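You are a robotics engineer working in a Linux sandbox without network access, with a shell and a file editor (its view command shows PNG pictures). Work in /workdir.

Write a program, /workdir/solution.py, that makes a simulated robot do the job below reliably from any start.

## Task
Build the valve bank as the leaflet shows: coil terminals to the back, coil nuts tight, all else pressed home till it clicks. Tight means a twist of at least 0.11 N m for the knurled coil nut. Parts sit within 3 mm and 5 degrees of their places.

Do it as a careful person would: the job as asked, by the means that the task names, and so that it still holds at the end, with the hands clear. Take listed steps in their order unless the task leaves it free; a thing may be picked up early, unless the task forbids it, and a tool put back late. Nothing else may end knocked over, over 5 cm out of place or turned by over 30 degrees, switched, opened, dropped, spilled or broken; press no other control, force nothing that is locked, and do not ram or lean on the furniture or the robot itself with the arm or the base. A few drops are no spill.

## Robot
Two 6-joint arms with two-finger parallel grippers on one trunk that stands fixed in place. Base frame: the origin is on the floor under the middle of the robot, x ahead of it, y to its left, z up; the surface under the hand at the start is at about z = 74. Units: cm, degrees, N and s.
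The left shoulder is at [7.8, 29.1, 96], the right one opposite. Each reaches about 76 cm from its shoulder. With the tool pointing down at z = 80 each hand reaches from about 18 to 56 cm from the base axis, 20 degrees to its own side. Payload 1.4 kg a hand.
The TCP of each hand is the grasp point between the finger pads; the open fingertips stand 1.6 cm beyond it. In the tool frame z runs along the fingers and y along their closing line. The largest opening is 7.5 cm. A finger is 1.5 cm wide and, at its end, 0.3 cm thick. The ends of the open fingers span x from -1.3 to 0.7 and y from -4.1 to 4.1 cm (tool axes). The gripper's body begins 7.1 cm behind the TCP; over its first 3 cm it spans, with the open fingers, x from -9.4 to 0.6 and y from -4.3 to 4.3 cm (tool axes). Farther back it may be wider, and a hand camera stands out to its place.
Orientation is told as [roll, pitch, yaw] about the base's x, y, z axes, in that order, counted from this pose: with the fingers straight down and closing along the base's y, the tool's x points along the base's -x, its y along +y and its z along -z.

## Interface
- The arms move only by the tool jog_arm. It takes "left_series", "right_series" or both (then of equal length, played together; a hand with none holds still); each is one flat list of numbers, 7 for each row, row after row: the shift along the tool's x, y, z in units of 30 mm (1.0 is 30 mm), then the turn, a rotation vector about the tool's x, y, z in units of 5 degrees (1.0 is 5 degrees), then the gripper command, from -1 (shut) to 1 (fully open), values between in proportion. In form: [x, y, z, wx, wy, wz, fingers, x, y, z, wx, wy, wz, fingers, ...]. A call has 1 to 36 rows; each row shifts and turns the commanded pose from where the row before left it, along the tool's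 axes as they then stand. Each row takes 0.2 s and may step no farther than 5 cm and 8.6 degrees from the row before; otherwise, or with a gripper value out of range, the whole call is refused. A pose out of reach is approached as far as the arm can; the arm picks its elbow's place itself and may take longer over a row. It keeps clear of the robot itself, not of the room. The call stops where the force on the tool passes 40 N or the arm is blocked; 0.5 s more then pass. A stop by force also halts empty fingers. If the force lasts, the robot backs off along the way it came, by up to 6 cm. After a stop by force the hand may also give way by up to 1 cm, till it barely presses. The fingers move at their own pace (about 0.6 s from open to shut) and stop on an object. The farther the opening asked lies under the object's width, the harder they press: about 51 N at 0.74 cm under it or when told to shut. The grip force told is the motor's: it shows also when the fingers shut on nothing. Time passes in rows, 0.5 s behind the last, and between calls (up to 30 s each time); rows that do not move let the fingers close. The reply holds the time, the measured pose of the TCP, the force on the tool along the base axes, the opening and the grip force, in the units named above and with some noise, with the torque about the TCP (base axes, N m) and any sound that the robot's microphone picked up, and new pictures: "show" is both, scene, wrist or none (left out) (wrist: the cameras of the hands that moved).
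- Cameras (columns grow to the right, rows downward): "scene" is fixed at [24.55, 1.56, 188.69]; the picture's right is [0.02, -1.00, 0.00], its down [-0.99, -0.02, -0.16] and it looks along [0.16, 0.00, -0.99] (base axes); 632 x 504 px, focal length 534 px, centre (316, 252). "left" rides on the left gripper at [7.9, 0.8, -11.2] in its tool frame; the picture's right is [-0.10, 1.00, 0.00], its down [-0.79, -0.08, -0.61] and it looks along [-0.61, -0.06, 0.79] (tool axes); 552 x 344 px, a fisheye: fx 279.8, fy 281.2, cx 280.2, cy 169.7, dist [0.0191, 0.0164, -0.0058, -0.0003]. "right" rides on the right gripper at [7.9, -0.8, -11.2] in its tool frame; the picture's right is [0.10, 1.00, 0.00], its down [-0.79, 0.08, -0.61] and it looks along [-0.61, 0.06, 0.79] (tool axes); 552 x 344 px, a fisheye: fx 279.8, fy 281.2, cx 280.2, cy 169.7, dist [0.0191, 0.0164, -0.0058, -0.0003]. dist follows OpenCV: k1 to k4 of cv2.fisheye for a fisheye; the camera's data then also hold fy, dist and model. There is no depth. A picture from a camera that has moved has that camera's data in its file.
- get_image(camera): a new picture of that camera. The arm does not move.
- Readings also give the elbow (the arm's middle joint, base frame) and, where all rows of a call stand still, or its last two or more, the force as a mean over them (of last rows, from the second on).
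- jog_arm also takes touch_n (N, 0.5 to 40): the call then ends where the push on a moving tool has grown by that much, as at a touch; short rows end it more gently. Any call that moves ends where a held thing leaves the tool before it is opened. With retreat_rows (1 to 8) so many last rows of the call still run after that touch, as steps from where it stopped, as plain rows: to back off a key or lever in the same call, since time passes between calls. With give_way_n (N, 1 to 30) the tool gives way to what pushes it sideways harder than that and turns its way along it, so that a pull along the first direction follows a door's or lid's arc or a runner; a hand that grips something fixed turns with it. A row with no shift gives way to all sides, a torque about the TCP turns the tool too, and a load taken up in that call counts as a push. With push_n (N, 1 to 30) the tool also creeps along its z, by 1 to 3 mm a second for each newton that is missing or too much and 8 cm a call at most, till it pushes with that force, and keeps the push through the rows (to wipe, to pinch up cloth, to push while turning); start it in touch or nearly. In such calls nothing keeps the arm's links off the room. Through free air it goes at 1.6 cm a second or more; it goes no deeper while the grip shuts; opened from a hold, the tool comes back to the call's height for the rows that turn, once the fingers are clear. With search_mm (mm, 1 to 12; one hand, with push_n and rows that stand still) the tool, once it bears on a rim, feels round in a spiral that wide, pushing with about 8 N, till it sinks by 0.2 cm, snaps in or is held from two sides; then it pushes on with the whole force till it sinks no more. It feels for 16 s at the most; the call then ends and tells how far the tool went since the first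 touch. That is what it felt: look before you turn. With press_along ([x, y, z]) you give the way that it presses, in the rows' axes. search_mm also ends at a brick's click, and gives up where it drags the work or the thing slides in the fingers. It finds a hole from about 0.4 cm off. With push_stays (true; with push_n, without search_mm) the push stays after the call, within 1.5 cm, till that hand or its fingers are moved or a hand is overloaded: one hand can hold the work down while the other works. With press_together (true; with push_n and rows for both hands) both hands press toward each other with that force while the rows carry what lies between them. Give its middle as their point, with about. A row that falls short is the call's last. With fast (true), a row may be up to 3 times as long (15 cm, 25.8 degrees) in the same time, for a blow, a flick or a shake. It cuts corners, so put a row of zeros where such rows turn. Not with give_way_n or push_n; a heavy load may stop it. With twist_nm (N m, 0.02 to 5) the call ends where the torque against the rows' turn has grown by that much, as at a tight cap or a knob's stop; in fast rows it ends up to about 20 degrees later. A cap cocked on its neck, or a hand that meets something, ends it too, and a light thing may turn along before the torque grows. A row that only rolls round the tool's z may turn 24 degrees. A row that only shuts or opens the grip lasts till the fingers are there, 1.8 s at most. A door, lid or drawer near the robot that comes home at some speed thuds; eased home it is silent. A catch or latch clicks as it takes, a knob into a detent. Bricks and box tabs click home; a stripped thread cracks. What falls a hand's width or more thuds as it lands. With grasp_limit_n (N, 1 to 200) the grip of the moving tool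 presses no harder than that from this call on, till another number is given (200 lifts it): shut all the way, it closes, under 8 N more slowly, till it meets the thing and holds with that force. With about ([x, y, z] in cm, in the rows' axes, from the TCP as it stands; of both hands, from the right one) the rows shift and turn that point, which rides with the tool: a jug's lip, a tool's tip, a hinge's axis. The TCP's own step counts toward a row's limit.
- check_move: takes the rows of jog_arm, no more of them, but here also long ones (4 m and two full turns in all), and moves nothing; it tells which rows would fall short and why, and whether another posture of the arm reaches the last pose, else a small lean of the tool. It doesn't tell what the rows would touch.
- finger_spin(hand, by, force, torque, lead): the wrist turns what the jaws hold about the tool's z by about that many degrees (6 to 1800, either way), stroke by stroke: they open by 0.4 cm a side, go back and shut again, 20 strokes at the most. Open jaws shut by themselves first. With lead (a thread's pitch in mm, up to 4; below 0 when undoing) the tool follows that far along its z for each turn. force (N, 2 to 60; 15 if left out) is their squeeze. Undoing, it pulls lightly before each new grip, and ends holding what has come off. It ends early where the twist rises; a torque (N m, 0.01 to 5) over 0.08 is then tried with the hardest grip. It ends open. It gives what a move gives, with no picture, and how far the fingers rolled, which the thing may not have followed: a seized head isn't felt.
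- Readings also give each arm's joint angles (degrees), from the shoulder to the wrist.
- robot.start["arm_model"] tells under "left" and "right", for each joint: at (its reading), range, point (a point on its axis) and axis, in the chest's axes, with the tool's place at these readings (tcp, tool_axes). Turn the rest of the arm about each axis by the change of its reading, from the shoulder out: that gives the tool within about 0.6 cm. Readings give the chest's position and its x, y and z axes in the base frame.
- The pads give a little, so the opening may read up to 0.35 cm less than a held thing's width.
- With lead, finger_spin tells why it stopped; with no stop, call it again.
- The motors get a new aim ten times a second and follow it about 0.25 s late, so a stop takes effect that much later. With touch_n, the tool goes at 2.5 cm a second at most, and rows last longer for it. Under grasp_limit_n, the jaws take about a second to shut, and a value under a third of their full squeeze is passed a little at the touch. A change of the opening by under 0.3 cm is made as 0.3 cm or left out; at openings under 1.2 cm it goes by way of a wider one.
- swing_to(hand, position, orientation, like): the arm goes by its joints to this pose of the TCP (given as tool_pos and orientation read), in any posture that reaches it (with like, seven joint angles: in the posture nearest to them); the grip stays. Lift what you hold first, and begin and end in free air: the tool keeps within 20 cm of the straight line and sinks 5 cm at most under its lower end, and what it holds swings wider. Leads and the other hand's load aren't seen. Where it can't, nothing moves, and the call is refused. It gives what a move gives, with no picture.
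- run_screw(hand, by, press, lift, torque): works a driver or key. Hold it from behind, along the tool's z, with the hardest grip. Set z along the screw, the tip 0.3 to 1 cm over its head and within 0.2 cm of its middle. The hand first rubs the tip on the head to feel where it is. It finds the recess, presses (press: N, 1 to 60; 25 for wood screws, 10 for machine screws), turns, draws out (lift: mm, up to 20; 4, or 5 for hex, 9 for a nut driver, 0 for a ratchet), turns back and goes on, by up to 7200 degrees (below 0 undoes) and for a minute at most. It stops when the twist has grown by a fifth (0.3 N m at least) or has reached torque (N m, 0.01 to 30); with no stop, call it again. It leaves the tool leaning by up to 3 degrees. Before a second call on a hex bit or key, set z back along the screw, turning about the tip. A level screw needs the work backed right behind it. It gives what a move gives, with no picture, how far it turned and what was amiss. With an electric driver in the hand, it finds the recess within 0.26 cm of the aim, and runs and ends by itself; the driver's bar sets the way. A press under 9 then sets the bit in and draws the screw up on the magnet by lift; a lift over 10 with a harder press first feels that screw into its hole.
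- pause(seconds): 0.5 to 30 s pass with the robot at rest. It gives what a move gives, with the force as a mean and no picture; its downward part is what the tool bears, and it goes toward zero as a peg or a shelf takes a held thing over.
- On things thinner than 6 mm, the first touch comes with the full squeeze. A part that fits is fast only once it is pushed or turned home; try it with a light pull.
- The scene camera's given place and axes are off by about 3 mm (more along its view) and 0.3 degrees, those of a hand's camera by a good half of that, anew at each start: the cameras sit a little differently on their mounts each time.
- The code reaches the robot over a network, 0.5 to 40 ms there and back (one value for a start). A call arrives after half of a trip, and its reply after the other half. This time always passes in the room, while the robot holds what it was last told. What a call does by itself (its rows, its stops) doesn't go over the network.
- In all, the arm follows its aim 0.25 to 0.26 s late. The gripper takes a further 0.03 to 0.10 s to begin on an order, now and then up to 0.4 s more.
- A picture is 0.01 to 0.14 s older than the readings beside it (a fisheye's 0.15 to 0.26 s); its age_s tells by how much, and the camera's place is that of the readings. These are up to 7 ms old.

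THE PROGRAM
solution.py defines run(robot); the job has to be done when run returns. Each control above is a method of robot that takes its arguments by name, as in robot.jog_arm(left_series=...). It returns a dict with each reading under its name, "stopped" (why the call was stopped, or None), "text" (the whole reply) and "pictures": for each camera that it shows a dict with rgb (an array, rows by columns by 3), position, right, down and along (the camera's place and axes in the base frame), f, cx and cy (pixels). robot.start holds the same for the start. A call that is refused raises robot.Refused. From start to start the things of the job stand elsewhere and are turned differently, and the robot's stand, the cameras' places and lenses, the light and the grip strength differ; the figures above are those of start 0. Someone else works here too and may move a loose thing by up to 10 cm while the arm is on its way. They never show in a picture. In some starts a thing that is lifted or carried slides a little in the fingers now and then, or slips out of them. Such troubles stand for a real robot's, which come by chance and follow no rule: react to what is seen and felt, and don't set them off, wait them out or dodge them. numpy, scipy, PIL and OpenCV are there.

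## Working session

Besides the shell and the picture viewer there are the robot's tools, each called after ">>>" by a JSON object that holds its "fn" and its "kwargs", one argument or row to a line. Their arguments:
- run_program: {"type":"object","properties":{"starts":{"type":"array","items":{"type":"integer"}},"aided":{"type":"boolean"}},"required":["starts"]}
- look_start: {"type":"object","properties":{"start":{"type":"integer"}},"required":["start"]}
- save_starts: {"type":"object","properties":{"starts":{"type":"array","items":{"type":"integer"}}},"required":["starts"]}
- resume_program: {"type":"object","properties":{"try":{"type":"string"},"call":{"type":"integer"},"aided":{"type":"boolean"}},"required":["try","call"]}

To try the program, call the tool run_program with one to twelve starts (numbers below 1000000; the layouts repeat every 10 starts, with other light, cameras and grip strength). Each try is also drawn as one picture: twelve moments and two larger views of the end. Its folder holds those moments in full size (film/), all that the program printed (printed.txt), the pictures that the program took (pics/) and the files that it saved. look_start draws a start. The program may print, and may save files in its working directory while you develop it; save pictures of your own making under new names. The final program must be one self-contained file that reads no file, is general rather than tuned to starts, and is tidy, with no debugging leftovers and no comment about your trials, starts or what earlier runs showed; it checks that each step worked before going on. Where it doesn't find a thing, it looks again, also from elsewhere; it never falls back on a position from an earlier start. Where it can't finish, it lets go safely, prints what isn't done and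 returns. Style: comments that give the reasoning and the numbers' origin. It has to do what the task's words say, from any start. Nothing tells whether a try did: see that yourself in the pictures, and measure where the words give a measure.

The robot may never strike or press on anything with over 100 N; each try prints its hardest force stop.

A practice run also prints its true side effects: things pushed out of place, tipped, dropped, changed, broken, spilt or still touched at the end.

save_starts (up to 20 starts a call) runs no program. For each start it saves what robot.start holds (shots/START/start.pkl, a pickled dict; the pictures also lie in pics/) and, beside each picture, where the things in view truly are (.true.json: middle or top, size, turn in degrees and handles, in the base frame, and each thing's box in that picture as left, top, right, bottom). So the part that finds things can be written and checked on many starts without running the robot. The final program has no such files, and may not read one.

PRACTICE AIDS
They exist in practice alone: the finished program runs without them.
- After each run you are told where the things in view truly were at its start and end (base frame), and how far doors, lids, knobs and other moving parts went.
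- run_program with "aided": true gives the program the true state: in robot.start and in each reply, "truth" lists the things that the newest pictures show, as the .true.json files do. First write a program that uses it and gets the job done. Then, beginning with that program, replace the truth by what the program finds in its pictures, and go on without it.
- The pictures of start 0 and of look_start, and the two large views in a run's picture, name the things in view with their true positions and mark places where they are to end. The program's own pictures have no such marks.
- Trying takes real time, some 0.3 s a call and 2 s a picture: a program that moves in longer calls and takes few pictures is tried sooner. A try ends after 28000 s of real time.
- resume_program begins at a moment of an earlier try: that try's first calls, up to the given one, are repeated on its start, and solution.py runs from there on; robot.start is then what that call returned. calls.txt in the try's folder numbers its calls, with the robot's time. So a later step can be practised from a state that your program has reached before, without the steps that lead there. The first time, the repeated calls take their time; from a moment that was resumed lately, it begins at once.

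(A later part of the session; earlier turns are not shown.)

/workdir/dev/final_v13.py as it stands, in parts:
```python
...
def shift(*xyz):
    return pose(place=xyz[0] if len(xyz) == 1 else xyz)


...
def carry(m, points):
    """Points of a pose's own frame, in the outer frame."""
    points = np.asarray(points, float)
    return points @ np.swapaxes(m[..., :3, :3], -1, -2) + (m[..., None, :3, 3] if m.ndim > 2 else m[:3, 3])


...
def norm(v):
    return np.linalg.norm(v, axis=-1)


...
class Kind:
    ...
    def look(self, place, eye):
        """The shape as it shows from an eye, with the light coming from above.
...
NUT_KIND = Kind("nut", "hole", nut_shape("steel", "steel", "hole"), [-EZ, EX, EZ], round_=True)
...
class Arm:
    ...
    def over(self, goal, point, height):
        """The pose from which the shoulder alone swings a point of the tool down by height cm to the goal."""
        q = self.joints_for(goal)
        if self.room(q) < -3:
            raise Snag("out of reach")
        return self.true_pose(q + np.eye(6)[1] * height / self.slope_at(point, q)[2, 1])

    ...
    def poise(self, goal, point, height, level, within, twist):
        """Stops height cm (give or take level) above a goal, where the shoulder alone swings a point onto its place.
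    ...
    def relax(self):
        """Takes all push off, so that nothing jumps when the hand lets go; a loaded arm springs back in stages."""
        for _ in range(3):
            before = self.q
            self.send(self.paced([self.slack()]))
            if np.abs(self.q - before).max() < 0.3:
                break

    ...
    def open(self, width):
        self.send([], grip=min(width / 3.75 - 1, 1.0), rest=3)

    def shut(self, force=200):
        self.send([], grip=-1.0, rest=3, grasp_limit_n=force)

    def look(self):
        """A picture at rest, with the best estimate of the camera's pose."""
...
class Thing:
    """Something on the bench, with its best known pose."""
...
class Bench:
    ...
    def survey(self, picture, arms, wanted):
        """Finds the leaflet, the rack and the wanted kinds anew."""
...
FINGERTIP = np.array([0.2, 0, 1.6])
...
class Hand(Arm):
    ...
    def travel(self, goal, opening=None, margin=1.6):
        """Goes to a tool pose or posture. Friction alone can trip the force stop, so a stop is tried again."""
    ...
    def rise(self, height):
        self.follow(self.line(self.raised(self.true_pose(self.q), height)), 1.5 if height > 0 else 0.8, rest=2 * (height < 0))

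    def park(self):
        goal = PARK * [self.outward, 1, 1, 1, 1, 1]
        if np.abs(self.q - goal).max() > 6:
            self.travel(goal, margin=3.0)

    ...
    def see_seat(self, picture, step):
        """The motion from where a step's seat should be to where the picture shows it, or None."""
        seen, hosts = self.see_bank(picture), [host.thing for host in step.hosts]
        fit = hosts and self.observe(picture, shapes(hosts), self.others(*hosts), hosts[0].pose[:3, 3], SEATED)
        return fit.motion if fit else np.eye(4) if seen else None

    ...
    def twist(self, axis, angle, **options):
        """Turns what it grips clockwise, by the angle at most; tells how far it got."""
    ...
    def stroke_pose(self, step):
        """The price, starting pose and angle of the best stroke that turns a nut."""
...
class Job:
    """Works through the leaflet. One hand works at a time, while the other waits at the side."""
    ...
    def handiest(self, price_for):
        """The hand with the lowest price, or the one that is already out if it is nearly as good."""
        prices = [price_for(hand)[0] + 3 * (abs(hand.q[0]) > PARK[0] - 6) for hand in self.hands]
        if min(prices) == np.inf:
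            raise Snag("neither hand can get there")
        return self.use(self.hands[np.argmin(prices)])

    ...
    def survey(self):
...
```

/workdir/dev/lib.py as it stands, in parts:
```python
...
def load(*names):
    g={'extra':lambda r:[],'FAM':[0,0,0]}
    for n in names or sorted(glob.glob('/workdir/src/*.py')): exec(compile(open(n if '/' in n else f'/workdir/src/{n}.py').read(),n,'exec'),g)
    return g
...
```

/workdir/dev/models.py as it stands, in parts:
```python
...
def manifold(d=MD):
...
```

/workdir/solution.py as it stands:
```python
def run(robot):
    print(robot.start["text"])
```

>>> {"fn": "resume_program", "kwargs": {
  "try": "041_start3003",
  "call": 318
}}

```text
start 3003: the program ran to its end; ended at 642 s after 0 calls; force stops 0; side effects: none; picture: runs/043_start3003/film.png
truly, at the start (base frame, cm): plug-on coil middle [43.8, 31.4, 75.3], turned -115.0 degrees; plug-on coil middle [48.0, 38.1, 75.3], turned -102.0 degrees; plug-on coil middle [62.0, 27.4, 75.3], turned -85.0 degrees; plug-on coil middle [58.2, 9.8, 75.3], turned -110.0 degrees; blue bank valve middle [46.3, 25.1, 77.0], turned -60.0 degrees; green bank valve middle [61.3, 51.4, 75.1], turned -179.0 degrees; yellow bank valve middle [33.3, -9.5, 75.1], turned 46.0 degrees; orange bank valve middle [30.5, 33.4, 75.1], turned -114.0 degrees; knurled coil nut middle [63.2, -10.5, 74.6], turned 164.0 degrees; knurled coil nut middle [36.0, -22.0, 74.6], turned 32.0 degrees; knurled coil nut middle [69.1, -34.2, 74.6], turned -28.0 degrees; knurled coil nut middle [46.8, -36.1, 74.6], turned 163.0 degrees; blanking plate middle [55.0, 36.1, 74.9], turned 151.0 degrees; port stopper middle [65.2, -19.1, 74.6], turned -42.0 degrees;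 port stopper middle [35.8, -36.3, 74.6], turned 145.0 degrees; push-in gauge middle [50.4, -49.3, 76.1], turned 176.0 degrees
truly, at the end (base frame, cm): plug-on coil middle [43.8, 31.4, 75.3], turned -115.0 degrees; plug-on coil middle [48.0, 38.1, 75.3], turned -102.0 degrees; plug-on coil middle [62.0, 27.4, 75.3], turned -85.0 degrees; plug-on coil middle [35.1, 3.3, 75.3], turned -89.0 degrees; blue bank valve middle [48.5, 7.6, 80.6], turned -90.0 degrees; green bank valve middle [48.5, 2.8, 80.6], turned -90.0 degrees; yellow bank valve middle [33.3, -9.5, 75.1], turned 46.0 degrees; orange bank valve middle [30.5, 33.4, 75.1], turned -114.0 degrees; knurled coil nut middle [63.2, -10.5, 74.6], turned 164.0 degrees; knurled coil nut middle [36.0, -22.0, 74.6], turned 32.0 degrees; knurled coil nut middle [69.1, -34.2, 74.6], turned -28.0 degrees; knurled coil nut middle [46.8, -36.1, 74.6], turned 163.0 degrees; blanking plate middle [55.0, 36.1, 74.9], turned 151.0 degrees; port stopper middle [65.2, -19.1, 74.6], turned -42.0 degrees; port stopper middle [35.8, -36.3, 74.6], turned 145.0 degrees; push-in gauge middle [50.4, -49.3, 76.1], turned 176.0 degrees
time: 642.1
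left_tool_pos: [28.83, -10.68, 81.94]
left_orientation: [-3.3, -28.8, 39.9]
left_ft_force: [1.0, -0.4, 2.3]
left_ft_torque: [0.03, 0.09, -0.01]
left_grip_width: 7.49
left_finger_force: 0.0
left_joint angles: [65.9, 52.3, 0.0, 65.6, 67.1, 118.6, 106.2]
left_elbow: [15.28, 9.09, 112.21]
left hand out of reach, approached as far as the arm can: row 21 (row 21: the arm would meet the robot's body; short by 1.0 cm and 0.0 degrees)
right_tool_pos: [3.87, -52.58, 100.61]
right_orientation: [-0.3, -6.9, -95.7]
right_ft_force: [-0.1, -1.2, -0.2]
right_ft_torque: [-0.03, -0.05, 0.04]
right_grip_width: 3.15
right_finger_force: 0.0
right_joint angles: [-95.2, -6.3, 0.0, 103.8, 75.6, 90.4, 0.6]
right_elbow: [6.1, -29.09, 122.2]
left joints allow a turn about the tool's z of: [0.0, -10.0]
chest position: [-0.0, 0.01, 96.01]
chest axes: [[1.0, 0.0, 0.0], [0.0, 1.0, 0.0], [0.0, 0.0, 1.0]]
```

```bash
cd /workdir; python3 - <<'E'
import pickle,json,numpy as np
m=pickle.load(open('shots/5/start.pkl','rb'))['arm_model']
m=json.loads(json.dumps(m,default=lambda a:np.asarray(a).tolist()))
src=open('dev/final_v13.py').read()
src+='''

MODEL=%r
class Again:
    def __init__(s,robot):
        s.robot=robot; g=lambda side:[0]*6+[robot.start[side+'_grip_width']/3.75-1]
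        r=robot.jog_arm(left_series=g('left'),right_series=g('right'))
        s.start={**r,'arm_model':robot.start.get('arm_model',MODEL),'pictures':{c:robot.get_image(camera=c)['pictures'][c] for c in ('left','right')}}
    def __getattr__(s,n): return getattr(s.robot,n)
def nut_truth(hand,axis):
    T=hand.reply.get('truth'); T=T['things'] if isinstance(T,dict) else T
    return [(x['centre'],x['yaw']) for x in T or [] if 'nut' in x['name'] and norm(np.array(x['centre'])-axis)<2]
def run(robot):
    np.set_printoptions(precision=2,suppress=True)
    job=Job(Again(robot)); job.survey(); B=job.bench; B.loose=[]; print(B.manifold.middle)
    for s in job.steps: s.thing=Thing(s.kind,s.seat); B.built.append(s.thing)
    for step in [s for s in job.steps if s.kind is NUT_KIND]:
        try:
            h=job.handiest(lambda h:h.stroke_pose(step)); _,start,span=h.stroke_pose(step)
            h.travel(h.over(start,FINGERTIP,2.0),3.8)
            for k in range(2):
                motion=h.see_seat(h.look(),step); motion=np.eye(4) if motion is None else motion
                axis=carry(motion,step.seat[:3,3]); goal=shift(axis-step.seat[:3,3])@start; before=nut_truth(h,axis)
                h.poise(shift(0,0,0.08)@goal,FINGERTIP,0,0.2,0.16,10)
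            h.shut(); t0=h.reply[h.side+'_ft_torque']; w=h.width
            turned=h.twist(axis,40,push=1.5,twist_nm=0.13); why=h.halted
            h.relax(); h.open(3.8); h.rise(2.0); h.look()
            print(step.name,'width',w,'hand turned',round(turned,1),'|',why[:70],'| before',before,'after',nut_truth(h,axis))
        except Snag as e: print(step.name,e)
    for h in job.hands: h.park()
''' % m
open('solution.py','w').write(src)
E
python3 -m py_compile solution.py; tail -1 runs/041_start3005/calls.txt
```

```text
1889 3042.8 s jog_arm
```

>>> {"fn": "resume_program", "kwargs": {
  "try": "041_start3005",
  "call": 1889,
  "aided": true
}}

```text
start 3005: the program ran to its end; ended at 3239 s after 115 calls; force stops 1, the hardest at 40 N; side effects: none; picture: runs/044_start3005/film.png
truly, at the start (base frame, cm): plug-on coil middle [59.7, 35.2, 75.3], turned -8.0 degrees; plug-on coil middle [60.3, 22.8, 75.3], turned -76.0 degrees; plug-on coil middle [44.0, 27.7, 75.3], turned -81.0 degrees; plug-on coil middle [51.0, 22.1, 75.3], turned -53.0 degrees; blue bank valve middle [36.8, 23.5, 77.0], turned -90.0 degrees; green bank valve middle [57.7, 45.1, 75.1], turned 46.0 degrees; yellow bank valve middle [36.3, -1.6, 75.1], turned -20.0 degrees; orange bank valve middle [33.7, 35.1, 75.1], turned -2.0 degrees; knurled coil nut middle [63.2, -40.7, 74.6], turned -123.0 degrees; knurled coil nut middle [63.3, -35.7, 74.6], turned 58.0 degrees; knurled coil nut middle [57.0, -28.5, 74.6], turned -67.0 degrees; knurled coil nut middle [34.4, -30.7, 74.6], turned 175.0 degrees; blanking plate middle [33.0, 12.1, 74.9], turned 57.0 degrees; port stopper middle [57.2, -16.7, 74.6], turned -93.0 degrees; port stopper middle [37.3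, -20.3, 74.6], turned -71.0 degrees; push-in gauge middle [59.4, 0.4, 76.1], turned -179.0 degrees
truly, at the end (base frame, cm): plug-on coil middle [51.6, -11.8, 81.7], turned -91.0 degrees; plug-on coil middle [51.6, -2.2, 81.8], turned -90.0 degrees; plug-on coil middle [51.5, -7.0, 81.8], turned -88.0 degrees; plug-on coil middle [51.5, 2.5, 81.8], turned -94.0 degrees; blue bank valve middle [48.5, 2.6, 80.7], turned -90.0 degrees; green bank valve middle [48.5, -2.2, 80.7], turned -90.0 degrees; yellow bank valve middle [48.5, -7.0, 80.7], turned -90.0 degrees; orange bank valve middle [48.5, -11.8, 80.6], turned -91.0 degrees; knurled coil nut middle [50.9, -11.8, 83.6], turned -71.0 degrees; knurled coil nut middle [50.9, -7.1, 83.6], turned 114.0 degrees; knurled coil nut middle [50.8, 2.5, 83.7], turned -42.0 degrees; knurled coil nut middle [50.9, -2.1, 83.7], turned 23.0 degrees; blanking plate middle [48.5, -16.6, 78.5], turned -90.0 degrees; port stopper middle [45.8, -7.0, 80.8], turned 137.0 degrees; port stopper middle [45.8, -11.8, 80.8], turned -164.0 degrees; push-in gauge middle [50.5, 8.0, 78.3], turned 123.0 degrees
[48.94 -6.59 76.15]
nut on the blue valve width 1.94 hand turned 1.7 | stopped in row 3 (left hand): the torque grew by the amount asked; the | before [([50.8, 2.5, 83.7], -38.0)] after [([50.8, 2.5, 83.7], -42.0)]
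nut on the green valve width 1.94 hand turned 4.4 | stopped in row 3 (left hand): the torque grew by the amount asked; the | before [([50.9, -2.2, 83.6], 23.0)] after [([50.9, -2.1, 83.7], 23.0)]
nut on the yellow valve width 1.94 hand turned 2.2 | stopped in row 2 (right hand): the torque grew by the amount asked; th | before [([50.8, -7.0, 83.7], 117.0)] after [([50.9, -7.1, 83.6], 114.0)]
nut on the orange valve width 1.94 hand turned 3.0 | stopped in row 3 (right hand): the torque grew by the amount asked; th | before [([50.9, -11.8, 83.6], -67.0)] after [([50.9, -11.8, 83.6], -71.0)]
```

```bash
cd /workdir; cp dev/final_v13.py solution.py; for n in 0 1 2 3 4 5 6 7 8 9; do cmp solution.py runs/041_start300$n/solution.py && echo -n "same "; done; echo; python3 -c "import solution; print(solution.run)"; grep -n -i "debug\|trial\|truth\|pickle\|start [0-9]\|earlier run\|\.true\|import os" solution.py; grep -n "print(" solution.py; cat runs/041_start300*/printed.txt | sort | uniq -c
```

```text
same same same same same same same same same same 
<function run at 0x7fb293d17420>
738:        return self.true_pose(self.q, self.q - self.aim)
754:            now = self.true_pose(self.q, self.q - self.aim, e)
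868:        start = self.true_pose(self.q)
880:        slope[:3] += np.radians(np.cross(slope[3:].T, self.true_pose(q)[:3, :3] @ point)).T
896:        return self.true_pose(q + np.eye(6)[1] * height / self.slope_at(point, q)[2, 1])
905:        return self.true_pose(q)
918:            miss = gap(self.true_pose(self.q) @ shift(point), goal @ shift(point))
1481:            tool = self.true_pose(q)
1490:        low = headroom(heights, carry(self.true_pose(over[:, None] - lifts[:, None] * np.eye(6)[1]), points)) < -0.3
1517:        self.follow(self.line(self.raised(self.true_pose(self.q), height)), 1.5 if height > 0 else 0.8, rest=2 * (height < 0))
1785:        self.follow(self.line(raked(self.true_pose(self.q), way)), 0.6, push=force, rest=2)
2268:            # The fingers start 1 cm off and the soft arm trails its command, so the part gets some 2 cm less far.
2407:                print(f"{name}: {snag}")
2460:    print("Not done: " + ", ".join(missing) if missing else "The valve bank is built.")
     10 The valve bank is built.
      1 blue valve: a finger has landed on something
      1 blue valve: the arm was stopped on its way
      1 blue valve: the part has swung in the fingers
      2 blue valve: the part is not where it was
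      1 coil on the green valve: the part slipped out of the fingers
      1 gauge: the part is not where it was
      1 gauge: the part slipped out of the fingers
      1 green valve: the part is not where it was
      1 orange valve: the part slipped out of the fingers
      1 stopper in the orange valve: the fingers missed the part
      1 stopper in the orange valve: the part or its seat is not in sight
      2 yellow valve: the arm was stopped on its way
      1 yellow valve: the fingers missed the part
```

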